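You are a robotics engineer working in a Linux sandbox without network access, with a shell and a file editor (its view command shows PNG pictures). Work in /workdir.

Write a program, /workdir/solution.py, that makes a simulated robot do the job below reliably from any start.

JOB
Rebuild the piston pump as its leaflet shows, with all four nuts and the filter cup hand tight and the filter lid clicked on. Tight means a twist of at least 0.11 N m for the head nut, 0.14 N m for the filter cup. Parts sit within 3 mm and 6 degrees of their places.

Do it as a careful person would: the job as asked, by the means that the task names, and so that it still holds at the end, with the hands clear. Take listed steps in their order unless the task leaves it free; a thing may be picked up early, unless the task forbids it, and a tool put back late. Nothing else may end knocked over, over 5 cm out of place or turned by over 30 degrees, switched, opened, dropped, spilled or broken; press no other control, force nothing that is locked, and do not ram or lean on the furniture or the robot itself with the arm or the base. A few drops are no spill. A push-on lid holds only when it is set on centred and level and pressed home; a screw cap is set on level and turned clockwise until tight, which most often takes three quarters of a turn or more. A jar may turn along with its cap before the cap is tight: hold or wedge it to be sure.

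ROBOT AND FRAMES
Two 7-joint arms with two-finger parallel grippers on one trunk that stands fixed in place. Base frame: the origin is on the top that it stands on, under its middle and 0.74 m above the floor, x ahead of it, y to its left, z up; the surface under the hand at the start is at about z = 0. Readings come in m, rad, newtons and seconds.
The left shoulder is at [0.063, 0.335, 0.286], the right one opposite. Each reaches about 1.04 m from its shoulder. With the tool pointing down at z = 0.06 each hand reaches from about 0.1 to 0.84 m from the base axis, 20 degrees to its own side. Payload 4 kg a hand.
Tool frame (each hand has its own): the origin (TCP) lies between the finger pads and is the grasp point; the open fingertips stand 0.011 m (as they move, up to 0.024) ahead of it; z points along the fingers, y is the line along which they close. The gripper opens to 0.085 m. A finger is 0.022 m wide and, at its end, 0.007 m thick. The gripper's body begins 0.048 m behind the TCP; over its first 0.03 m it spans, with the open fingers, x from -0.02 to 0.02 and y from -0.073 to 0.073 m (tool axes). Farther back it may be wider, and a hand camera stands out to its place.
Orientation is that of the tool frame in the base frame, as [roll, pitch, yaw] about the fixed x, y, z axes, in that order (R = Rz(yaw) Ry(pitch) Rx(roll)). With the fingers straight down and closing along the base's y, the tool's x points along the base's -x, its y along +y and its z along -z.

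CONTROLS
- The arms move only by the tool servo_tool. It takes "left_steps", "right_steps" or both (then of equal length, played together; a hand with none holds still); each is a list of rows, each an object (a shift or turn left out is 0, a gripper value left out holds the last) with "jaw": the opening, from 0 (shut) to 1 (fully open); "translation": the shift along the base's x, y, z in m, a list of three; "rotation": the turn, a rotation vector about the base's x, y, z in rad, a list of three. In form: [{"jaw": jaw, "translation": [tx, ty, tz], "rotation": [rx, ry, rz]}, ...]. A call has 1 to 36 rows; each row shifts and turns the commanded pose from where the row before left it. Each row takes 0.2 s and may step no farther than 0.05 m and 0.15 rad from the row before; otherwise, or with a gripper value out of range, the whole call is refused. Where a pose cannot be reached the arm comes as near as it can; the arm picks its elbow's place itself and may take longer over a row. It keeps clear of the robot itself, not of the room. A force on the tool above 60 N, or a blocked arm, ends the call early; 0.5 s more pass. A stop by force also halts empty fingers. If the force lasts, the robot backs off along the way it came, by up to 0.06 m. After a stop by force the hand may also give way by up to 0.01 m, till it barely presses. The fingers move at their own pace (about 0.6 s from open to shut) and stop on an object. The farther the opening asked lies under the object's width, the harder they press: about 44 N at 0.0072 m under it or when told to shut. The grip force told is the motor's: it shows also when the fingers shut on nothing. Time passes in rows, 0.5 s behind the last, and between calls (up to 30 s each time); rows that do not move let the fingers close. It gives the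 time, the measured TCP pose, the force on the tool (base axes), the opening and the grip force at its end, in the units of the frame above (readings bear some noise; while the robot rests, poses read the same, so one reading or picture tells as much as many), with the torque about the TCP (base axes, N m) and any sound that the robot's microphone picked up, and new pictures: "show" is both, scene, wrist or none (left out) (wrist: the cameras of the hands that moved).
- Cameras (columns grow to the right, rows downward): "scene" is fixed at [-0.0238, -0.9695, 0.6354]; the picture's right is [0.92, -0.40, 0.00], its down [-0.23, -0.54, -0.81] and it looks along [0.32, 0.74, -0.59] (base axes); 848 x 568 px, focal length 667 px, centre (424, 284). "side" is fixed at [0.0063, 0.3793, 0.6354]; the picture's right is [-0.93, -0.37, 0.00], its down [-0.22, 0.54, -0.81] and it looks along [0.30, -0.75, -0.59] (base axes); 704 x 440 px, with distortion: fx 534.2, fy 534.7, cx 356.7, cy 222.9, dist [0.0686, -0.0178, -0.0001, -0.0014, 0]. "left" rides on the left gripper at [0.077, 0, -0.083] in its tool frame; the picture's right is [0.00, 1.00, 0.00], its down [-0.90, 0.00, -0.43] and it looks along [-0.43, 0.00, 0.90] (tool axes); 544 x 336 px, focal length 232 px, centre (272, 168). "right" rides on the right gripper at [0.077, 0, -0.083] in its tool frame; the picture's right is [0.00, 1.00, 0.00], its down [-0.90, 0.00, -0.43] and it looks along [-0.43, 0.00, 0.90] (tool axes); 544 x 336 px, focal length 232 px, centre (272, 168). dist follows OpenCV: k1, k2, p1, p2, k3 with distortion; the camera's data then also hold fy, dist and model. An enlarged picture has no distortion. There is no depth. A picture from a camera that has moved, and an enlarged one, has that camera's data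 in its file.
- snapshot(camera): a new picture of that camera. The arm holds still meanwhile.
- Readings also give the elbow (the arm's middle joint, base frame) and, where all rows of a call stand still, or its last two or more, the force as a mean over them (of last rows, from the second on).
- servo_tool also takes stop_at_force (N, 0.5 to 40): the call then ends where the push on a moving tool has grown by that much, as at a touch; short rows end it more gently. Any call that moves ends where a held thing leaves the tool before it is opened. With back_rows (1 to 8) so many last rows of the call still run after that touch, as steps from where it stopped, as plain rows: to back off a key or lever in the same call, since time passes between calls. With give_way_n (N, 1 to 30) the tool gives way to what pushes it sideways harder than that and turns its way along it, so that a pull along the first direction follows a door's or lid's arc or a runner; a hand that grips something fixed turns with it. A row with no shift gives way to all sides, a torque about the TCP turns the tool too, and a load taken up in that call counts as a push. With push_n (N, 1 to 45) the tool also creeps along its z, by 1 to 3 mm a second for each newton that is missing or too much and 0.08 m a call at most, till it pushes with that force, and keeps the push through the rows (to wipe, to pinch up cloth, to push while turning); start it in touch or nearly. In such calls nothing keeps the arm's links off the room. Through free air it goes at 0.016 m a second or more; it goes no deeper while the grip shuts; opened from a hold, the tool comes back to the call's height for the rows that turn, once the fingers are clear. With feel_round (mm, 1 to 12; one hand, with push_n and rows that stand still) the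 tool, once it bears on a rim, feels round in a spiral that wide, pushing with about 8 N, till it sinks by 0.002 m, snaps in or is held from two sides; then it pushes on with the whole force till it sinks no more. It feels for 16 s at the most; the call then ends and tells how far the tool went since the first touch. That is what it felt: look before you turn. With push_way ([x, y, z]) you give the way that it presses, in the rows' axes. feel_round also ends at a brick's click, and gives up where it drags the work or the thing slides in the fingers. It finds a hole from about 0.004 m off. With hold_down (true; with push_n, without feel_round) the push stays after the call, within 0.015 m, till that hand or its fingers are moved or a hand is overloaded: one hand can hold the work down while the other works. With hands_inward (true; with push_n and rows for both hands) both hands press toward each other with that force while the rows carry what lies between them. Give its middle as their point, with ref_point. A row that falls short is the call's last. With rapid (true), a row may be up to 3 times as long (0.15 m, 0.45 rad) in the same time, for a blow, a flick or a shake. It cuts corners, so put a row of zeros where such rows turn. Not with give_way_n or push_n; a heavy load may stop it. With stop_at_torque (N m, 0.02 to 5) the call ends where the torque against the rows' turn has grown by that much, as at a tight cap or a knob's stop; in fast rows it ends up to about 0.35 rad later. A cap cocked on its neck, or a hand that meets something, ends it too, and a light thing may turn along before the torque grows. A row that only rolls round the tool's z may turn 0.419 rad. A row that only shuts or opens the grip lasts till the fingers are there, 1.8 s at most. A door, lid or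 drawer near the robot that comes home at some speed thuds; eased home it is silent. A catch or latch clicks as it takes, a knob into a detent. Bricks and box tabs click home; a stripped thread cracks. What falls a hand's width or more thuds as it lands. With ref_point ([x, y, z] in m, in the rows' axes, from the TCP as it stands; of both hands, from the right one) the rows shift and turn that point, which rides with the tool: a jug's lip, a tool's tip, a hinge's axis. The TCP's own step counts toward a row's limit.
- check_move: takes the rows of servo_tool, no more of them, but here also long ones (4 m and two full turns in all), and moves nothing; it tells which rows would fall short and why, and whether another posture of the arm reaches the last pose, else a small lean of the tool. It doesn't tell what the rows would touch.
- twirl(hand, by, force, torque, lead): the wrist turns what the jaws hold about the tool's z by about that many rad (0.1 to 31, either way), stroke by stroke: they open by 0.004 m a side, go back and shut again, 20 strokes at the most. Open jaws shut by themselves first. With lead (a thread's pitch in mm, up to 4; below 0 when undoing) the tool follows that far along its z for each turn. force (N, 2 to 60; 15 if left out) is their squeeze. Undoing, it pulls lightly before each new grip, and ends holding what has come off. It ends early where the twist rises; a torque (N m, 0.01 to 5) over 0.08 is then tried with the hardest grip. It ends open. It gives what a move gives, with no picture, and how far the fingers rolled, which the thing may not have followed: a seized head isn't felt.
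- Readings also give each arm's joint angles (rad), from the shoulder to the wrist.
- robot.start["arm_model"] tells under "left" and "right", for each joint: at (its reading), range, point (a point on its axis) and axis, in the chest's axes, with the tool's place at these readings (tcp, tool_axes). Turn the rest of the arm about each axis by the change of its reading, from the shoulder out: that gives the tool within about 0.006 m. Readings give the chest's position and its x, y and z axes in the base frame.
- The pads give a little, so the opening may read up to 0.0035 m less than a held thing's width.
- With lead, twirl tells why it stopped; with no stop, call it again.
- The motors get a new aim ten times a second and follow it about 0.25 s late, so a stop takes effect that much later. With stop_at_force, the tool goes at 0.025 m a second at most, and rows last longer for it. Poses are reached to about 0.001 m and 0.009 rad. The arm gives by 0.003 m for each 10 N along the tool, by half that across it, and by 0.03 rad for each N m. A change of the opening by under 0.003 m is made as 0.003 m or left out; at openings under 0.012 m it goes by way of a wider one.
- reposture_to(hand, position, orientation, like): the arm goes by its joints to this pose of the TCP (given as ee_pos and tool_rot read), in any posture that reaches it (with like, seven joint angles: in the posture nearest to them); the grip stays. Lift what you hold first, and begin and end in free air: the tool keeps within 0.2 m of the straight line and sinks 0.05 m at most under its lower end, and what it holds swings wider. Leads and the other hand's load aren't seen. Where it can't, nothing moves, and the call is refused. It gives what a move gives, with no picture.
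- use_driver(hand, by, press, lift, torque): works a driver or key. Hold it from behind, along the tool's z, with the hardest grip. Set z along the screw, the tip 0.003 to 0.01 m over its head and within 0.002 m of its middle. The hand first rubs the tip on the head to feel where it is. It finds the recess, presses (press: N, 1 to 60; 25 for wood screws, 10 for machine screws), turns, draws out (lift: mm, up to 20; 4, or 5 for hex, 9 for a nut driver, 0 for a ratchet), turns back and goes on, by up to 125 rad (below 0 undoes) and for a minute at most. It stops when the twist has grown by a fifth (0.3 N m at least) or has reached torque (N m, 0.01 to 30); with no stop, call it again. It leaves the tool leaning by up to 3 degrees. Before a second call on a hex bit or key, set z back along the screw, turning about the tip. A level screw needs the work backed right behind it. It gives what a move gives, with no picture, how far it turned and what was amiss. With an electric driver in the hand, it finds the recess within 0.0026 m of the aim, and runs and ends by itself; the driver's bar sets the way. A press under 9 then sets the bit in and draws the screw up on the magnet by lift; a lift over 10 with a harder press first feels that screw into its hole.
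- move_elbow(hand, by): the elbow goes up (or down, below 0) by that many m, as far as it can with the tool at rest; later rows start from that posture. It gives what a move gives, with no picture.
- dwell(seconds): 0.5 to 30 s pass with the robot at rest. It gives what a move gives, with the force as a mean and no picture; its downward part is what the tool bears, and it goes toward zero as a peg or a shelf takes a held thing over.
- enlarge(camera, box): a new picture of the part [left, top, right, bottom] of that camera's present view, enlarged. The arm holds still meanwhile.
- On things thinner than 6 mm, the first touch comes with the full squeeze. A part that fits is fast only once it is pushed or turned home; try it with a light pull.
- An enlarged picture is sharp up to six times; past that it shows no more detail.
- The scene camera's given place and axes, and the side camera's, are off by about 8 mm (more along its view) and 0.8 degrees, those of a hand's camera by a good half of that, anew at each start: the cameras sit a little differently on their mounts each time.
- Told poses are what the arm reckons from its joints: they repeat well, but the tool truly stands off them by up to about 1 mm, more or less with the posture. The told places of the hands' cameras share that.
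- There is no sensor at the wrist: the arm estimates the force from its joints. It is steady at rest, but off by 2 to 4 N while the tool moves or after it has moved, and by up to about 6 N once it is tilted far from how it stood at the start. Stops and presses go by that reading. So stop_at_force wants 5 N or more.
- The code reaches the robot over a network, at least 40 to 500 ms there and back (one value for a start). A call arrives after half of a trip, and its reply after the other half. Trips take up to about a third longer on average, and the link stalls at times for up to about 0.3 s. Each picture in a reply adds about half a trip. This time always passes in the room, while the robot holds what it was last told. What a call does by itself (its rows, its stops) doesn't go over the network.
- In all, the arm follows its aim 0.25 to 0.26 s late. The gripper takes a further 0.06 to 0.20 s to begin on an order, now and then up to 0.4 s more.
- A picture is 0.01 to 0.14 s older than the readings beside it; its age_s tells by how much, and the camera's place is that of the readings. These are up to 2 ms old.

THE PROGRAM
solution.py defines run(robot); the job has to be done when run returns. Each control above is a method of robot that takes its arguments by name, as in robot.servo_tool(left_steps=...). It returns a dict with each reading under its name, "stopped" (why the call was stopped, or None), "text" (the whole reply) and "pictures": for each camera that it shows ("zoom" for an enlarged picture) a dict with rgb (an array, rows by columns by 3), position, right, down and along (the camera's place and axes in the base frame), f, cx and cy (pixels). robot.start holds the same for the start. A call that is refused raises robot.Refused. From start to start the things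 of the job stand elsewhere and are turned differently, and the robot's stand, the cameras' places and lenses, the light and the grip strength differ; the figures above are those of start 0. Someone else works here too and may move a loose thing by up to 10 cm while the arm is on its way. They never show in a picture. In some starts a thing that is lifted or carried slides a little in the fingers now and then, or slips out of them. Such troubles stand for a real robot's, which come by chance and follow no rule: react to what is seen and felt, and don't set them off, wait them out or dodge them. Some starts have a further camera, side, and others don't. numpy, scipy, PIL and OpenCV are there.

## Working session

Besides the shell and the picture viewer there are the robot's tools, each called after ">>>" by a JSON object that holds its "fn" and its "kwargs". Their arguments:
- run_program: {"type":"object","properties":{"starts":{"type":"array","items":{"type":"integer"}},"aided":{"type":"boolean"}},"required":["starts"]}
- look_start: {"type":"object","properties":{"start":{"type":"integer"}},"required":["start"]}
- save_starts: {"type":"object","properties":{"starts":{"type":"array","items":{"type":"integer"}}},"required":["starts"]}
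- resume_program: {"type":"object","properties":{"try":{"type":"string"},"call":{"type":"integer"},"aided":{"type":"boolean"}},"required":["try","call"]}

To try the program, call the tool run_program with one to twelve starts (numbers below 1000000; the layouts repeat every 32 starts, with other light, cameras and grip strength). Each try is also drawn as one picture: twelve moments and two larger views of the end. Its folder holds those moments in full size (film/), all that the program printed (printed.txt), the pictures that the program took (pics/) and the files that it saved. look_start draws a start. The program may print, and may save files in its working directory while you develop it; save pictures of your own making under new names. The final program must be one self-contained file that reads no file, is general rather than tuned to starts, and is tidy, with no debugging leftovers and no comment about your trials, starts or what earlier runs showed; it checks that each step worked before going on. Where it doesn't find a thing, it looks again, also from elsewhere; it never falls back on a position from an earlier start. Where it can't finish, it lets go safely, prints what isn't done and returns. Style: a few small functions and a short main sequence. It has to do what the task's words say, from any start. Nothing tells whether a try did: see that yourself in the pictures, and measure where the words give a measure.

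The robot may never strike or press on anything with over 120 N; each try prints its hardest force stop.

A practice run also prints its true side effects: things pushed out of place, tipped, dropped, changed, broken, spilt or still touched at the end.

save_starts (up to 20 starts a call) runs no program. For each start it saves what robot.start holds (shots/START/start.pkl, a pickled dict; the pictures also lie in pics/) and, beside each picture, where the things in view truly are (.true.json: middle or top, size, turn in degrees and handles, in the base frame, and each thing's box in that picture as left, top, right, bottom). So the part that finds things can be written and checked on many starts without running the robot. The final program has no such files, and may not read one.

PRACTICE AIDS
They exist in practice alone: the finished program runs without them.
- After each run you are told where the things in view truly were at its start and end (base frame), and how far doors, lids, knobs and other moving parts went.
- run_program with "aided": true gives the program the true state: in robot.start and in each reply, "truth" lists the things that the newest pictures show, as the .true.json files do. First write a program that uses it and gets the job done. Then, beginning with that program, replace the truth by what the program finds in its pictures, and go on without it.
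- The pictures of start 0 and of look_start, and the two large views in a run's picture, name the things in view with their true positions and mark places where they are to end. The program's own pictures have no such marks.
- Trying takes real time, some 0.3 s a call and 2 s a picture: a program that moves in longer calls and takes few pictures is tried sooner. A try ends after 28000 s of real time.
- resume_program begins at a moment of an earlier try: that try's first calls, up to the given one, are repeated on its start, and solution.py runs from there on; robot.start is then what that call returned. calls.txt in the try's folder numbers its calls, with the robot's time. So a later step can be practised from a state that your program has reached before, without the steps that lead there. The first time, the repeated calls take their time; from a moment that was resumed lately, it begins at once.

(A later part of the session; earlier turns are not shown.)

View /tmp/m.jpg

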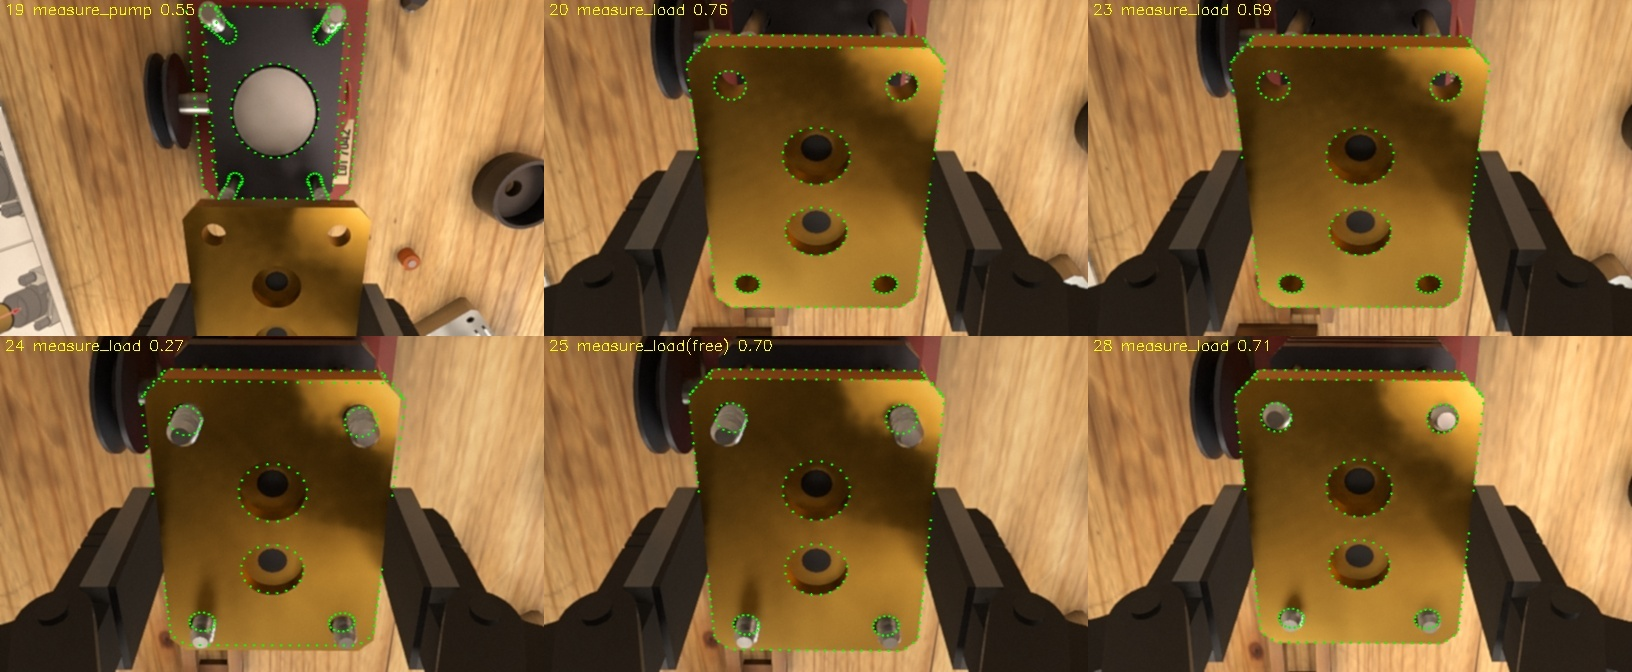

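```bash
cd /workdir; wc -l src/*.py dev/wrap.py; cat src/a_geom.py src/b_parts.py
```

```text
  114 src/a_geom.py
  103 src/b_parts.py
  152 src/c_fit.py
   77 src/d_find.py
  158 src/e_arm.py
  452 src/f_job.py
   75 dev/wrap.py
 1131 total
"""Rebuilds the piston pump with the right arm and its hand camera.

Lengths are in mm, angles in rad and poses are 4 x 4 matrices in the base frame.
"""
import functools
import itertools
from dataclasses import dataclass, replace

import cv2
import numpy as np
from scipy import ndimage
from scipy.spatial.transform import Rotation

# ---------------------------------------------------------------- geometry

UP = np.array([0.0, 0.0, 1.0])
inv, norm = np.linalg.inv, np.linalg.norm


def pose(at=(0, 0, 0), turn=(0, 0, 0)):
    matrix = np.eye(4)
    matrix[:3, :3], matrix[:3, 3] = cv2.Rodrigues(np.array(turn, float))[0], at
    return matrix


def apply(matrix, points):
    return np.asarray(points) @ matrix[:3, :3].T + matrix[:3, 3]


def moved(matrix, shift=(0, 0, 0), turn=(0, 0, 0)):
    """The pose turned about its own origin and shifted, both in base axes."""
    return pose(matrix[:3, 3] + shift, turn) @ pose(-matrix[:3, 3]) @ matrix


def turn_between(a, b):
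    return Rotation.from_matrix(b[:3, :3] @ a[:3, :3].T).as_rotvec()


def wrap(angle):
    return (angle + np.pi) % (2 * np.pi) - np.pi


def heading(angle):
    return np.array([np.cos(angle), np.sin(angle), 0.0])


def bearing(vector):
    return np.arctan2(vector[1], vector[0])


def disc(width, x=0, y=0, sides=32):
    angles = np.arange(sides) * 2 * np.pi / sides
    return np.c_[x + width / 2 * np.cos(angles), y + width / 2 * np.sin(angles)]


def slab(length, width, cut=0, x=0, y=0):
    """A rectangle with its corners cut."""
    a, b = length / 2, width / 2
    half = [(a, b - cut), (a - cut, b), (cut - a, b), (-a, b - cut)] if cut else [(a, b), (-a, b)]
    return np.r_[half, -np.array(half)] + (x, y)


class Shape:
    """Convex upright prisms (outline, bottom, top), and outlines (outline, height, facing) on their faces."""

    def __init__(self, solids, marks=()):
        self.solids, self.marks = list(solids), list(marks)
        self.corners = [np.array([(*p, z) for p in outline for z in ends]) for outline, *ends in solids]
        self.low, self.high = np.vstack(self.corners).min(0), np.vstack(self.corners).max(0)
        self.middle, self.radius = (self.low + self.high) / 2, norm(self.high - self.low) / 2
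        self.planes, rows = [], []

        def edge(a, b, face, other, limb=False):
            count = max(1, round(norm(b - a) / (0.35 + self.radius / 22)))
            for t in (np.arange(count) + 0.5) / count:
                rows.append(np.r_[a + t * (b - a), (b - a) / norm(b - a), face, other, limb])

        for outline, bottom, top in solids:
            flat = np.c_[outline, np.zeros(len(outline))]
            ahead = np.roll(flat, -1, 0)
            sides = np.cross(ahead - flat, UP) / norm(ahead - flat, axis=1)[:, None]
            self.planes.append((np.r_[sides, [UP, -UP]], np.r_[(sides * flat).sum(1), top, -bottom]))
            for a, b, side, before in zip(flat, ahead, sides, np.roll(sides, 1, 0)):
                edge(a + top * UP, b + top * UP, UP, side)
                edge(a + bottom * UP, b + bottom * UP, -UP, side)
                edge(a + bottom * UP, a + top * UP, side, before, len(outline) > 8)
        for outline, height, facing in marks:
            flat = np.c_[outline, np.full(len(outline), height)]
            for a, b in zip(flat, np.roll(flat, -1, 0)):
                edge(a, b, facing * UP, facing * UP)
        self.edges = np.array(rows)

    def hides(self, points, eye):
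        """Which points lie behind the shape, seen from the eye (all in the shape's frame)."""
        hidden = np.zeros(len(points), bool)
        for normals, offsets in self.planes:
            start, rate = points @ normals.T - offsets + 0.1, (eye - points) @ normals.T + 1e-9
            enter = np.where(rate < 0, -start / rate, 0).max(1)
            hidden |= np.maximum(enter, 0) < np.where(rate > 0, -start / rate, 1).min(1)
        return hidden

    def distance(self, points):
        """About how far the nearest of the points is from the shape (below 0 inside it)."""
        return min((points @ normals.T - offsets).max(1).min() for normals, offsets in self.planes)

    def visible_edges(self, eye):
        """Points on the edges that the eye sees, and the edges' directions there."""
        points, along, face, other, limb = np.split(self.edges, [3, 6, 9, 12], axis=1)
        front, other_front = ((eye - points) * face).sum(1) > 0, ((eye - points) * other).sum(1) > 0
        seen = np.where(limb[:, 0] > 0, front != other_front, front | other_front)
        seen[seen] = ~self.hides(points[seen], eye)
        return points[seen], along[seen]


# ---------------------------------------------------------------- the things on the bench

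# Sets of weights on a pixel's log colour, taken relative to the bench's. Each gives about 1 for that paint.
GREY, RED, BRASS = [(-2.6, 0, 2.6)], [(1, -2, 1)], [(-3, 6, -3)]
COPPER, BROWN = [(3.5, -2.3, -1.2), (3, 1.5, -4.5)], [(10, -20, 10), (20, -20, 0)]
UPRIGHT, LYING, UPSIDE_DOWN = 0, np.pi / 2, np.pi


@dataclass(eq=False)
class Kind:
    name: str
    shape: Shape
    paint: list
    period: float = 0     # the turn about its axis after which it looks the same; 0 for round ones
    count: int = 1
    tips: float = 0       # how high on it the fingertips end
    tilts: tuple = (UPRIGHT,)

    def resting(self, at, yaw, tilt=UPRIGHT):
        """The pose in which it lies with its middle over this point of a level surface."""
        turned = pose(turn=yaw * UP) @ pose(turn=(tilt, 0, 0))
        offset = np.r_[apply(turned, self.shape.middle)[:2], apply(turned, np.vstack(self.shape.corners))[:, 2].min()]
        return pose(at - offset) @ turned


@dataclass(eq=False)
class Thing:
    kind: Kind
    where: np.ndarray
    score: float = 1.0

    @property
    def middle(self):
        return apply(self.where, self.kind.shape.middle)

    @property
    def corners(self):
        return apply(self.where, np.vstack(self.kind.shape.corners))

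    @property
    def yaw(self):
        return bearing(self.where[:, 0])

    def width(self, tool):
        """How wide its main body is between the fingers of a hand in this pose."""
        return np.ptp(apply(self.where, self.kind.shape.corners[0]) @ tool[:3, 1])

    def distance(self, points):
        return self.kind.shape.distance(apply(inv(self.where), points))

    def add(self, part):
        """Takes a part that now sits on this thing into its shape."""
        on = inv(self.where) @ part.where
        own, new = self.kind.shape, part.kind.shape
        solids = [(outline @ on[:2, :2].T + on[:2, 3], low + on[2, 3], top + on[2, 3]) for outline, low, top in new.solids]
        marks = [(outline @ on[:2, :2].T + on[:2, 3], height + on[2, 3], facing) for outline, height, facing in new.marks]
        self.kind = replace(self.kind, shape=Shape(own.solids + solids, own.marks + marks))


STUDS = [(30, 19), (-30, -19), (30, -19), (-30, 19)]
POCKETS = [(11.5, 0), (-11.5, 0)]
DECK = slab(78, 56, 4)


def stud_holes(*heights):
    return [(disc(7.1, *stud, 16), z, 1 if z else -1) for stud in STUDS for z in heights]


CRANKCASE = Kind("crankcase", Shape(
    [(slab(132, 108, 8), 0, 12), (slab(96, 76, 10), 12, 50)] + [(disc(5.7, *stud, 10), 50, 133.3) for stud in STUDS],
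    [(disc(30), 50, 1)]), RED, np.pi)
CYLINDER = Kind("finned cylinder", Shape(
    [(DECK, 0, 44)], stud_holes(0, 44) + [(disc(39), 44, 1), (disc(39), 0, -1)]), GREY, np.pi, 1, 24)
PISTON = Kind("piston", Shape(
    [(disc(36.9), 61.3, 65.8), (disc(37.6), 55.8, 61.3), (disc(37.6), 39.7, 55.8), (disc(10, sides=12), 0, 39.7)]),
    GREY, 0, 1, 54)
PLATE = Kind("valve plate", Shape(
    [(DECK, 0, 8)], stud_holes(0, 8) + [(disc(16.2, *at, 20), 8, 1) for at in POCKETS]), BRASS, np.pi, 1, 1.5)
VALVE = Kind("disc valve", Shape(
    [(disc(15), 0, 14.1), (disc(6.1, sides=12), 15, 16.5)]), COPPER, 0, 2, 6, (UPRIGHT, LYING))
HEAD = Kind("cylinder head", Shape(
    [(DECK, 0, 20), (disc(20, sides=16), 20, 26), (disc(11.5, sides=12), 26, 34.5)],
    stud_holes(0, 20)), GREY, np.pi, 1, 4)
NUT = Kind("head nut", Shape(
    [(disc(15, sides=6), 1.2, 16), (disc(15, sides=18), 0, 1.2)],
    [(disc(6.8, sides=16), 16, 1), (disc(6.8, sides=16), 0, -1)]), GREY, np.pi / 3, 4, 6, (UPRIGHT, LYING))
CUP = Kind("filter cup", Shape(
    [(disc(50), 0, 30)], [(disc(44), 30, 1), (disc(12, sides=16), 0, -1)]), GREY, 0, 1, 12)
FILTER = Kind("pleated filter", Shape(
    [(disc(41.8), 0, 26)], [(disc(23), 26, 1), (disc(23), 0, -1)]), COPPER, 0, 1, 17)
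LID = Kind("filter lid", Shape(
    [(disc(57), 0, 14.5)], [(disc(22), 18, 1), (disc(51), 0, -1)]), GREY, 0, 1, 3)
PARTS = [CYLINDER, PISTON, PLATE, VALVE, HEAD, NUT, CUP, FILTER, LID]

NUT_BLOCK = Kind("nut block", Shape([(slab(150, 104), 0, 11)]), BROWN, np.pi)
PISTON_BLOCK = Kind("piston block", Shape([(slab(60, 60), 0, 31)], [(disc(14, sides=16), 31, 1)]), BROWN, np.pi / 2)
LEAFLET = Kind("leaflet", Shape(
    [(slab(24, 420, x=12), 0, 16)] + [(slab(193 - x, 420, x=(193 + x) / 2), 0, 1.37 * (x + 12)) for x in range(12, 190, 24)]),
    GREY, 2 * np.pi)
POLE = Thing(Kind("camera pole", Shape(
    [(disc(104), 0, 95), (slab(150, 64), 60, 115), (slab(100, 56, x=-30), 115, 280)]), GREY), np.eye(4))
```

```bash
cd /workdir; cat src/c_fit.py src/d_find.py
```

```text
# ---------------------------------------------------------------- pictures and model fitting

def sample(image, pixels):
    pixels = np.atleast_3d(pixels.astype(np.float32)).reshape(len(pixels), -1, 2)
    return cv2.remap(image, pixels, None, cv2.INTER_LINEAR, borderMode=cv2.BORDER_REPLICATE)


def contrast(change, level):
    """Relative change of colour. Hue counts most, since grain and shadows hardly alter it."""
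    change = change / (level + 20)
    bright = change.mean(-1, keepdims=True)
    return np.sqrt(bright[..., 0] ** 2 + 4 * ((change - bright) ** 2).sum(-1))


class View:
    """A picture of the hand camera, with the camera's pose and the things that may hide others in it."""

    def __init__(self, picture, mount):
        self.rgb = picture["rgb"].astype(np.float32)
        self.focal, self.centre = picture["f"], np.array([picture["cx"], picture["cy"]]) - 0.5
        self.told = pose(np.array(picture["position"]) * 1000)
        self.told[:3, :3] = Rotation.from_matrix(np.c_[picture["right"], picture["down"], picture["along"]]).as_matrix()
        self.camera, self.screens, self.ridge_maps = self.told @ mount, [], {}

    def project(self, points):
        local = apply(inv(self.camera), points)
        return self.focal * local[..., :2] / np.maximum(local[..., 2:], 1) + self.centre

    def lift(self, pixel, height):
        """The point at this height that the pixel shows."""
        ray = self.camera[:3, :3] @ np.r_[(np.array(pixel) - self.centre) / self.focal, 1]
        return self.camera[:3, 3] + ray * (height - self.camera[2, 3]) / ray[2]

    def scale(self, point):
        """Pixels per mm at a point."""
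        return self.focal / max(apply(inv(self.camera), point)[2], 1)

    def shows(self, points, margin=3):
        pixels = self.project(points)
        inside = ((pixels > margin) & (pixels < np.array(self.rgb.shape[1::-1]) - margin)).all(-1)
        for screen in self.screens:
            own = inv(screen.where)
            inside[inside] = ~screen.kind.shape.hides(apply(own, points[inside]), apply(own, self.camera[:3, 3]))
        return inside

    def edges(self, shape, where):
        """The shape's visible edge points, their pixels and the edges' normals in the picture."""
        points, along = shape.visible_edges(apply(inv(where), self.camera[:3, 3]))
        points, along = apply(where, points), along @ where[:3, :3].T
        pixels = self.project(points)
        step = self.project(points + along) - pixels
        length = norm(step, axis=1)
        keep = self.shows(points) & (length > 0.25 * self.scale(where[:3, 3]))
        return points[keep], pixels[keep], step[keep, ::-1] * (1, -1) / length[keep, None]

    def ridges(self, blur):
        """Edge strength (0 to 1) across each of eight directions."""
        if blur not in self.ridge_maps:
            soft = cv2.GaussianBlur(self.rgb, None, blur)
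            dy, dx = np.gradient(soft * 2.5 * blur, axis=(0, 1))
            strong = np.array([contrast(dx * c + dy * s, soft) for c, s, _ in
                               (heading(k * np.pi / 8).astype(np.float32) for k in range(8))])
            strong = np.maximum(strong - 0.7 * np.roll(strong, 4, 0), 0)
            self.ridge_maps[blur] = strong / (strong + 0.2)
        return self.ridge_maps[blur]

    def match(self, pixels, normals, reach):
        """How far along each normal the picture's edge lies, and how clear it is (0 to 1)."""
        steps = np.arange(-int(reach) - 3, int(reach) + 4)
        line = pixels[:, None] + steps[:, None] * normals[:, None]
        aside = normals[:, None, ::-1] * (1, -1)
        colours = sum(sample(self.rgb, line + k * aside) for k in (-1, 0, 1)) / 3
        colours = ndimage.gaussian_filter1d(colours, 0.8, axis=1)
        strength = contrast(1.5 * (colours[:, 2:] - colours[:, :-2]), colours.mean(1, keepdims=True))
        left, mid, right = strength[:, :-2], strength[:, 1:-1], strength[:, 2:]
        shift = steps[2:-2] + 0.5 * (right - left) / np.maximum(2 * mid - left - right, 1e-6)
        clear = np.where((mid >= left) & (mid > right), mid ** 2 / (mid ** 2 + 0.15 ** 2), 0)
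        best = np.arange(len(pixels)), (clear / (1 + (shift / reach) ** 2)).argmax(1)
        return np.clip(shift[best], -reach - 2, reach + 2), clear[best]


def search(view, shape, guesses, reach):
    """Slides each guessed pose level by up to reach; gives the one whose edges lie best on the picture's."""
    best = 0, guesses[0]
    for where in guesses:
        middle = apply(where, shape.middle)
        span = reach * view.scale(middle)
        stride = 1 if span < 14 else 2 if span < 50 else 3
        _, pixels, normals = view.edges(shape, where)
        if len(pixels) < 12:
            continue
        thin = slice(None, None, 1 + len(pixels) // 160)
        ways = np.round(np.arctan2(normals[thin, 1], normals[thin, 0]) * 8 / np.pi).astype(int) % 8
        steps = np.arange(-int(span / stride) - 1, int(span / stride) + 2) * stride
        maps = view.ridges(0.3 + 0.7 * stride)
        columns, rows = (np.clip(np.round(pixels[thin, k]).astype(int)[:, None] + steps, 0, maps.shape[2 - k] - 1)
                         for k in (0, 1))
        scores = maps[ways[:, None, None], rows[:, :, None], columns[:, None, :]].mean(0)
        row, column = np.unravel_index(scores.argmax(), scores.shape)
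        if scores.max() > best[0]:
            pixel = view.project(middle) + (steps[column], steps[row])
            best = scores.max(), moved(where, view.lift(pixel, middle[2]) - middle)
    return best[1]


def edge_equations(view, shape, where, reach):
    """Weighted rows that tie a small shift and turn of the shape to the edges found, and how well these agree."""
    points, pixels, normals = view.edges(shape, where)
    if len(points) < 12:
        return np.zeros((0, 3)), np.zeros((0, 3)), np.zeros(0), 0.0
    shift, clear = view.match(pixels, normals, reach)
    local = apply(inv(view.camera), points)
    slope = np.c_[normals, -(normals * local[:, :2]).sum(1) / local[:, 2]] * view.focal / local[:, 2:]
    weight = np.sqrt(clear / (1 + (shift / (0.4 * reach)) ** 2))
    agreement = np.mean(clear * np.exp(-(shift / max(1.2, 0.25 * view.scale(where[:3, 3]))) ** 2))
    return points, slope @ view.camera[:3, :3].T * weight[:, None], shift * weight, agreement


FLAT, LEVEL, FREE = (1, 1, 0, 0, 0, 1), (1, 1, 1, 0, 0, 1), (1, 1, 1, 1, 1, 1)


def refine(views, shape, where, freedom=LEVEL, reaches=(6, 4, 3, 2, 2)):
    """Fits the pose (its free shifts and turns, in base axes) to the edges. Gives it and their agreement."""
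    for reach in reaches:
        middle = apply(where, shape.middle)
        points, slopes, shifts, agreements = zip(*(edge_equations(view, shape, where, reach) for view in views))
        points, slopes, shifts = np.vstack(points), np.vstack(slopes), np.concatenate(shifts)
        rows = np.c_[slopes, np.cross(points - middle, slopes) / shape.radius] * freedom
        step = np.linalg.solve(rows.T @ rows + 0.5 * np.eye(6), rows.T @ shifts)
        where = pose(middle + step[:3], step[3:] / shape.radius) @ pose(-middle) @ where
    return where, np.mean(agreements)


def fit_mount(views, shape, where):
    """Fits how the camera sits on the hand together with the pose of a shape that stands on the bench."""
    mount, stiffness = np.eye(4), np.repeat([0.5, 0.5, 0.5, 8], 3)
    for reach in (16, 12, 9, 6, 5, 4, 3, 3, 2, 2, 2):
        rows, shifts, agreements = [], [], []
        for view in views:
            view.camera = view.told @ mount
            points, slopes, shift, agreement = edge_equations(view, shape, where, reach)
            seen, seen_slopes = apply(inv(view.camera), points), slopes @ view.camera[:3, :3]
            rows.append(np.c_[np.c_[slopes, np.cross(points - where[:3, 3], slopes) / 100] * FLAT,
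                              -seen_slopes, -np.cross(seen, seen_slopes) / 100])
            shifts.append(shift), agreements.append(agreement)
        rows, shifts = np.vstack(rows), np.concatenate(shifts)
        off = np.r_[np.zeros(6), mount[:3, 3], 100 * turn_between(np.eye(4), mount)]
        step = np.linalg.solve(rows.T @ rows + np.diag(stiffness), rows.T @ shifts - stiffness * off)
        where, mount = moved(where, step[:3], step[3:6] / 100), mount @ pose(step[6:9], step[9:] / 100)
    return mount, where, np.mean(agreements)


# ---------------------------------------------------------------- finding things

CELL, CORNER, CELLS = 2, np.array([-120, -860]), (420, 620)
LEVELS = (0, 11.5)      # a part stands on the bench or on one of the blocks


def paint_map(views, paint, height):
    """A plan of the bench that tells how much of this paint the views show at this height."""
    bench = np.median(np.log([view.rgb[::8, ::8] + 10 for view in views]), (0, 1, 2))
    plane = np.array([[CELL, 0, CORNER[0]], [0, CELL, CORNER[1]], [0, 0, height], [0, 0, 1]])
    total = 0
    for view in views:
        tint = np.log(cv2.GaussianBlur(view.rgb, None, 0.7) + 10) - bench
        likeness = np.clip((tint @ np.transpose(paint)).min(2), 0, 1)
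        clear = np.ones(likeness.shape, np.float32)
        for corners in (apply(screen.where, solid) for screen in view.screens for solid in screen.kind.shape.corners):
            if apply(inv(view.camera), corners)[:, 2].min() > 5:
                cv2.fillConvexPoly(clear, cv2.convexHull(view.project(corners).astype(np.int32)), 0)
        lens = np.c_[view.focal * np.eye(3, 2), np.r_[view.centre, 1]]
        total += cv2.warpPerspective(np.dstack([likeness * clear, clear]).astype(np.float32),
                                     lens @ inv(view.camera)[:3] @ plane, CELLS,
                                     flags=cv2.INTER_LINEAR | cv2.WARP_INVERSE_MAP)
    return total[..., 0] / np.maximum(total[..., 1], 1)


def spots(views, kind, count, yaws):
    """The places (x, y, yaw, strength) where a patch of the kind's paint has the outline of its main body."""
    outline, _, top = kind.shape.solids[0]
    plan, half = paint_map(views, kind.paint, top), int(norm(outline, axis=1).max() / CELL) + 8
    responses = []
    for yaw in yaws:
        corners = apply(pose(turn=yaw * UP), kind.shape.corners[0])[::2, :2] / CELL + half
        inside = cv2.fillConvexPoly(np.zeros((2 * half + 1,) * 2), (corners * 16).astype(np.int32), 1, shift=4)
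        gap = ndimage.distance_transform_edt(1 - inside)
        ring = (gap > 1.5) & (gap < 6)
        responses.append(cv2.filter2D(plan, -1, inside / inside.sum() - ring / ring.sum(), borderType=0))
    best, turn = np.max(responses, 0), np.argmax(responses, 0)
    rows, columns = np.nonzero((best == ndimage.maximum_filter(best, half)) & (best > 0.12))
    found = np.c_[np.c_[columns, rows] * CELL + CORNER, yaws[turn[rows, columns]], best[rows, columns]]
    return found[np.argsort(-found[:, 3])[:count]]


def identify(views, kind, at, yaw, reach):
    """The thing of this kind near the place that agrees best with the views, on whichever level and side it lies."""
    corners = Thing(kind, kind.resting(np.r_[at[:2], 0], yaw)).corners
    shares = np.array([view.shows(corners).mean() for view in views])
    views = [view for view, share in zip(views, shares) if share >= max(0.9 * shares.max(), 0.4)]
    found = [Thing(kind, kind.resting(np.r_[at[:2], 0], yaw), 0.0)]
    for level, tilt in itertools.product(LEVELS if kind in PARTS else [0], kind.tilts if views else []):
        nearest = max(views, key=lambda view: view.scale(corners[0]))
        turns = np.arange(0, 2 * np.pi, np.pi / 12) if tilt else np.arange(-3, 4) * 2.2 / kind.shape.radius if kind.period else [0]
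        guesses = [kind.resting(np.r_[at[:2], level], yaw + turn, tilt) for turn in turns]
        found.append(Thing(kind, *refine(views, kind.shape, search(nearest, kind.shape, guesses, reach), FLAT)))
    return max(found, key=lambda thing: thing.score)


def find(views, kinds):
    """The things of these kinds that the views may show, the likeliest first, and no two in one place."""
    found, kept = [], []
    for kind in kinds:
        yaws = np.arange(0, kind.period, 0.1) if kind.period > 1.1 else np.zeros(1)
        for x, y, yaw, strength in spots(views, kind, 10 + 3 * kind.count, yaws):
            found.append(identify(views, kind, (x, y), yaw, 12))
            found[-1].score *= min(1, 0.5 + strength)
    for thing in sorted(found, key=lambda thing: -thing.score):
        if thing.score > 0.25 and all(other.distance(thing.middle[None]) > 3 for other in kept):
            kept.append(thing)
    return kept


def find_leaflet(views, pump):
    """The leaflet stands on a wedge behind the pump and faces the robot; it is found by its lower edge."""
    found = spots(views, LEAFLET, 9, np.arange(-0.3, 0.31, 0.03))
    found = sorted(found[(found[:, 3] > 0.2) & (found[:, 0] > pump[0, 3])], key=lambda spot: norm(spot[:2] - pump[:2, 3]))
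    return [Thing(LEAFLET, pose((x, y, 0), yaw * UP), strength) for x, y, yaw, strength in found[:1]]
```

```bash
cd /workdir; cat src/e_arm.py; cat dev/wrap.py build.py
```

```text
# ---------------------------------------------------------------- the arm

OPEN, WRIST = 85, 309.5
NEAREST, FARTHEST = 250, 712     # the wrist's reach from the shoulder
CAMERA = pose((76.8, 0, -82.6), (0, -0.445, 0)) @ pose(turn=(0, 0, np.pi / 2))
PICTURE = np.array([544, 336])


class Trouble(Exception):
    """A step did not work."""


def hand_pose(at, yaw, lean=0.0):
    """Fingers down, the camera on the side that yaw points to, and the fingers leant towards that side."""
    return pose(at, (0, 0, yaw)) @ pose(turn=(np.pi, 0, 0)) @ pose(turn=(0, lean, 0))


def yaw_of(tool):
    return np.arctan2(tool[0, 1], -tool[1, 1])


def fingertip(width):
    """How far ahead of the TCP the fingertips stand at this opening."""
    return 24 - 13 * (max(width, 0) / OPEN) ** 2.6


def fingers(width):
    tip = fingertip(width)
    return Shape([(slab(22.5, 8.5, y=side * (width / 2 + 4)), tip - 40, tip) for side in (1, -1)]
                 + [(slab(40, 30, y=side * (width / 2 + 16)), -78, tip - 38) for side in (1, -1)])


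@functools.cache
def hand_points(width):
    """Points all over the fingers, the gripper's body, the camera and the wrist, in the tool frame."""
    body = Shape([(slab(40, width + 20), -78, fingertip(width) - 38), (slab(46, 50, x=80), -112, -66), (slab(60, 30, x=50), -150, -112)]
                 + [(disc(96, sides=10), z - 50, z) for z in range(-110, -300, -50)])
    return np.vstack([fingers(width).edges, body.edges])[:, :3]


class Arm:
    def __init__(self, robot, side):
        self.robot, self.side, self.reading = robot, side, robot.start
        joints = np.array(robot.start["arm_model"][side]["point"]) + robot.start["chest position"]
        self.shoulder = np.r_[joints[0, :2], joints[1, 2]] * 1000
        self.lens = {key: robot.start["pictures"][side][key] for key in ("f", "cx", "cy")}
        self.mount = np.eye(4)

    def call(self, control, **arguments):
        self.reading = getattr(self.robot, control)(**arguments)
        return self.reading

    @property
    def tool(self):
        turn = Rotation.from_euler("xyz", self.reading[self.side + "_tool_rot"]).as_rotvec()
        return pose(np.array(self.reading[self.side + "_ee_pos"]) * 1000, turn)

    @property
    def width(self):
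        return self.reading[self.side + "_gripper_width"] * 1000

    @property
    def twist(self):
        """The torque with which the work resists a clockwise turn."""
        return self.reading[self.side + "_moment"][2]

    def holds(self, width):
        return abs(self.width - width) < 3.5 and self.reading[self.side + "_grasp_force"] > 6

    def rows(self, path):
        return [{"translation": ((b - a)[:3, 3] / 1000).tolist(), "rotation": turn_between(a, b).tolist()}
                for a, b in zip([self.tool] + path, path)]

    def play(self, rows, opening=None, **options):
        """Runs the rows. Tells whether they ran to their end."""
        if opening is not None:
            rows[0]["jaw"] = float(np.clip(opening / OPEN, 0, 1))
        return not any(self.call("servo_tool", **{self.side + "_steps": rows[k:k + 36]}, **options)["stopped"]
                       for k in range(0, len(rows), 36))

    def shift(self, by, turn=(0, 0, 0), step=30, swing=0.12, **options):
        count = int(max(norm(by) / step, norm(turn) / swing)) + 1
        return self.play([{"translation": (np.array(by) / 1000 / count).tolist(),
                           "rotation": (np.array(turn) / count).tolist()} for _ in range(count)], **options)

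    def glide(self, goal, start=None, **options):
        start = self.tool if start is None else start
        return self.shift((goal - start)[:3, 3], turn_between(start, goal), **options)

    def grip(self, opening):
        self.play([{}, {}], opening)

    def polar(self, tool):
        """The wrist's distance and bearing from the shoulder, the TCP's height, the hand's roll and its lean."""
        out = apply(tool, (0, 0, -WRIST)) - self.shoulder
        return np.array([norm(out[:2]), bearing(out), tool[2, 3], wrap(yaw_of(tool) - bearing(out)),
                         np.arctan2(tool[2, 0], -tool[2, 2])])

    def station(self):
        """The present pose in polar form, with the roll counted as the last joint stands."""
        here, joint = self.polar(self.tool), self.reading[self.side + "_joint angles"][6]
        here[3] = joint + wrap(here[3] - joint)
        return here

    def from_polar(self, radius, way, height, roll, lean):
        tool = hand_pose((0, 0, height), way + roll, lean)
        tool[:2, 3] = (self.shoulder + radius * heading(way) + WRIST * tool[:3, 2])[:2]
        return tool

    def raised(self, station, height):
        """The station at this height or above, drawn in as far as the arm's reach needs."""
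        height = max(height, station[2])
        rise = height + WRIST * np.cos(station[4]) - self.shoulder[2]
        return np.r_[min(station[0], np.sqrt(FARTHEST ** 2 - rise ** 2)), station[1], height, station[3:]]

    def arc(self, stations):
        """Poses a row apart through these polar stations. Such a path swings round the arm's own base."""
        path = []
        for a, b in zip(stations, stations[1:]):
            radius, way, height, _, lean = np.abs(b - a)
            length = np.hypot(np.hypot(radius, way * max(a[0], b[0])), height) + WRIST * (lean + way * max(
                abs(np.sin(a[4])), abs(np.sin(b[4]))))
            count = int(np.ceil(max(length / 46, (abs((b - a)[[1, 3]].sum()) + lean) / 0.14) - 0.02))
            path += [self.from_polar(*(a + (b - a) * (k + 1) / count)) for k in range(count)]
        return path

    def swing(self, *stations, **options):
        return self.play(self.rows(self.arc([self.station(), *map(np.array, stations)])) or [{}], **options)

    def strain(self, tool):
        """How awkward the pose is for the arm; 100 or more where it is out of reach."""
        span = norm(apply(tool, (0, 0, -WRIST)) - self.shoulder)
        _, way, _, roll, lean = self.polar(tool)
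        margin = min(span - NEAREST, FARTHEST - span, 100 * (2.85 - abs(roll)), 300 * (2.1 - abs(way)))
        return 100 * (margin < 0) + max(20 - margin, 0) / 4 + abs(roll) / 4 + 30 * abs(lean)

    def reaches(self, station):
        path = self.arc([self.station(), station])
        rows = self.rows(path[::-1 - len(path) // 30][::-1]) or [{}]
        return "would fall short" not in self.robot.check_move(**{self.side + "_steps": rows})["text"]

    def picture(self, box):
        """Enlarges this box of the hand camera's view, at most six times."""
        half = np.clip((np.array(box[2:]) - box[:2]) / 2, PICTURE / 12, PICTURE / 2)
        middle = np.clip((np.array(box[2:]) + box[:2]) / 2, half, PICTURE - half)
        reply = self.robot.enlarge(camera=self.side, box=np.r_[middle - half, middle + half].round().astype(int).tolist())
        view = View(reply["pictures"]["zoom"], self.mount)
        view.tool = view.told @ inv(CAMERA)
        view.screens.append(Thing(Kind("fingers", fingers(self.width), GREY), view.tool))
        return view

    def close_up(self, points, margin):
        points = apply(inv(self.tool @ CAMERA @ self.mount), points)
        scale = self.lens["f"] / np.maximum(points[:, 2:], 20)
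        pixels = points[:, :2] * scale + (self.lens["cx"], self.lens["cy"])
        return self.picture(np.r_[(pixels - margin * scale).min(0), (pixels + margin * scale).max(0)])




# ================= development wrapper
import pickle, time, traceback, os
np.set_printoptions(suppress=True, precision=2, linewidth=220)
LOGF = open('log.txt', 'w'); SHOTS = []; NV = [0]; SPY = [None]
def log(*a): LOGF.write(' '.join(str(x) for x in a) + '\n'); LOGF.flush()
def print(*a): log('PRINT', *a)
class Spy:
    def __init__(s, r): s.r = r; s.start = r.start; s.Refused = r.Refused; s.n = 0; s.truth = []
    def __getattr__(s, n):
        def f(**k):
            s.n += 1
            try: r = getattr(s.r, n)(**k)
            except s.Refused as e: log('REFUSED', n, e); raise
            if n == 'enlarge':
                s.truth = r.get('truth', []); SHOTS.append(dict(r['pictures']['zoom'], truth=s.truth))
            elif n == 'check_move':
                if 'fall short' in r['text']: log('  #%d' % s.n, 'check', r['text'][:300].replace('\n', ' | '))
            elif 'clock' in r:
                o = {a: b for a, b in k.items() if 'steps' not in a}
                extra = [l for l in r['text'].split('\n') if not l.startswith(('left', 'right_', 'chest', 'clock', 'right joints', 'truth'))]
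                log('  #%d' % s.n, r['clock'], n[:5], len(k.get('right_steps', [])), o or '', np.array(r['right_ee_pos']) * 1e3, 'F', r['right_wrist_force'], 'Mz', r['right_moment'][2], 'w', '%.1f' % (r['right_gripper_width'] * 1e3), r['right_grasp_force'], '|q', np.array(r['right_joint angles']), 'el', r['right_elbow'][2], '|', *extra)
            return r
        return f
def show(v, shape, where, name):
    im = v.rgb.astype(np.uint8).copy()
    for p in v.edges(shape, where)[1]: cv2.circle(im, tuple((p * 16).round().astype(int).tolist()), 10, (0, 255, 0), -1, cv2.LINE_AA, 4)
    NV[0] += 1; cv2.putText(im, '%d %s' % (NV[0], name), (4, 14), 0, 0.5, (255, 255, 0)); cv2.imwrite('v%03d.jpg' % NV[0], im[..., ::-1]); return NV[0]
def desc(w): return '%s yaw %.1f tilt %s' % (w[:3, 3], np.degrees(bearing(w[:, 0])), np.degrees(w[:2, 2]))
_refine = refine; LASTS = [0]
def refine(views, shape, where, freedom=LEVEL, reaches=(6, 4, 3, 2, 2)):
    w, s = _refine(views, shape, where, freedom, reaches)
    caller = __import__('sys')._getframe(1); who = caller.f_code.co_name
    if who in ('seen_on_pump', 'measure_pump', 'measure_load', 'recognise'):
        who += '(free)' if freedom is FREE else ''
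        n = show(views[0], shape, w, who + ' %.2f' % s) if freedom is not FREE or s > 0.5 > LASTS[0] else ''
        LASTS[0] = s
        log(' fit', n, who, desc(w), 'score %.2f' % s)
    return w, s
_identify = identify
def identify(views, kind, at, yaw, reach):
    t = _identify(views, kind, at, yaw, reach)
    if __import__('sys')._getframe(1).f_code.co_name != 'find':
        log(' fit', 'hover', kind.name, desc(t.where), 'moved', t.middle - at, 'score %.2f' % t.score)
    return t
_survey = Bench.survey
def survey(self):
    a = len(SHOTS); log('SURVEY'); _survey(self)
    pickle.dump(dict(shots=SHOTS[a:], mount=self.arm.mount), open('survey%d.pkl' % self.surveys, 'wb'))
    log(' mount', self.arm.mount[:3, 3], turn_between(np.eye(4), self.arm.mount) * 1e3, 'pump', desc(self.pump.where))
    for k in PARTS + [NUT_BLOCK, PISTON_BLOCK, LEAFLET]:
        log(' found', k.name, *['%.2f@%.0f,%.0f,%.0f%s' % (t.score, *t.middle, '' if t.where[2, 2] > .9 else '(tilted)') for t in self.things if t.kind is k and (t.score > 0.4 or k is LEAFLET)])
Bench.survey = survey
KK = {k.name: k for k in PARTS + [NUT_BLOCK, PISTON_BLOCK, LEAFLET]}
_persevere = persevere
def persevere(bench, step):
    i = [s is step for s in STEPS].index(True); sh = bench.pump.kind.shape
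    log('STEP', i, step.kind.name, 'call', SPY[0].n, 'real %.0f' % (time.time() - T0)); del SHOTS[:]
    pickle.dump(dict(step=i, mount=bench.arm.mount, shoulder=bench.arm.shoulder, lens=bench.arm.lens, pump=(sh.solids, sh.marks, bench.pump.where), things=[(t.kind.name, t.where, t.score) for t in bench.things], surveys=bench.surveys), open('state%d.pkl' % i, 'wb'))
    try: return _persevere(bench, step)
    finally:
        if KEEP: pickle.dump(SHOTS, open('shots%d.pkl' % i, 'wb'))
_run = run; T0 = time.time()
def run(robot):
    SPY[0] = robot = Spy(robot)
    try:
        if not RESUME: return _run(robot)
        S = pickle.loads(RESUME); arm = Arm.__new__(Arm); arm.robot, arm.side, arm.mount, arm.shoulder, arm.lens = robot, 'right', S['mount'], S['shoulder'], S['lens']
        arm.call('dwell', seconds=0.5); bench = Bench(arm); bench.calibrated, bench.surveys = True, S['surveys']
        bench.pump = Thing(replace(CRANKCASE, shape=Shape(*S['pump'][:2])), S['pump'][2]); bench.things = [Thing(KK[n], w, s) for n, w, s in S['things'] if n in KK]
        if 'experiment' in globals(): return experiment(bench, S['step'])
        for step in STEPS[S['step']:LAST]: persevere(bench, step)
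    except Exception: log('CRASH', traceback.format_exc())
    finally: log('END real %.0f' % (time.time() - T0))
"""build.py [final] [last=N] [resume=path] [extra=file] [keep=1]"""
import sys,glob
o=dict(a.split('=') if '=' in a else (a,1) for a in sys.argv[1:])
s=''.join(open(f).read() for f in sorted(glob.glob('/workdir/src/[a-z]_*.py')))
if 'final' not in o:
    s+='\nRESUME=%r\nLAST=%s\nKEEP=%s\n'%(open(o['resume'],'rb').read() if 'resume' in o else None,o.get('last'),o.get('keep',0))
    if 'last' in o and 'resume' not in o: s+='del STEPS[LAST:]\n'
    s+=open('/workdir/dev/wrap.py').read()
    if 'extra' in o: s+=open(o['extra']).read()
compile(s,'solution.py','exec'); open('/workdir/solution.py','w').write(s); print(len(s.split('\n')),'lines')
```

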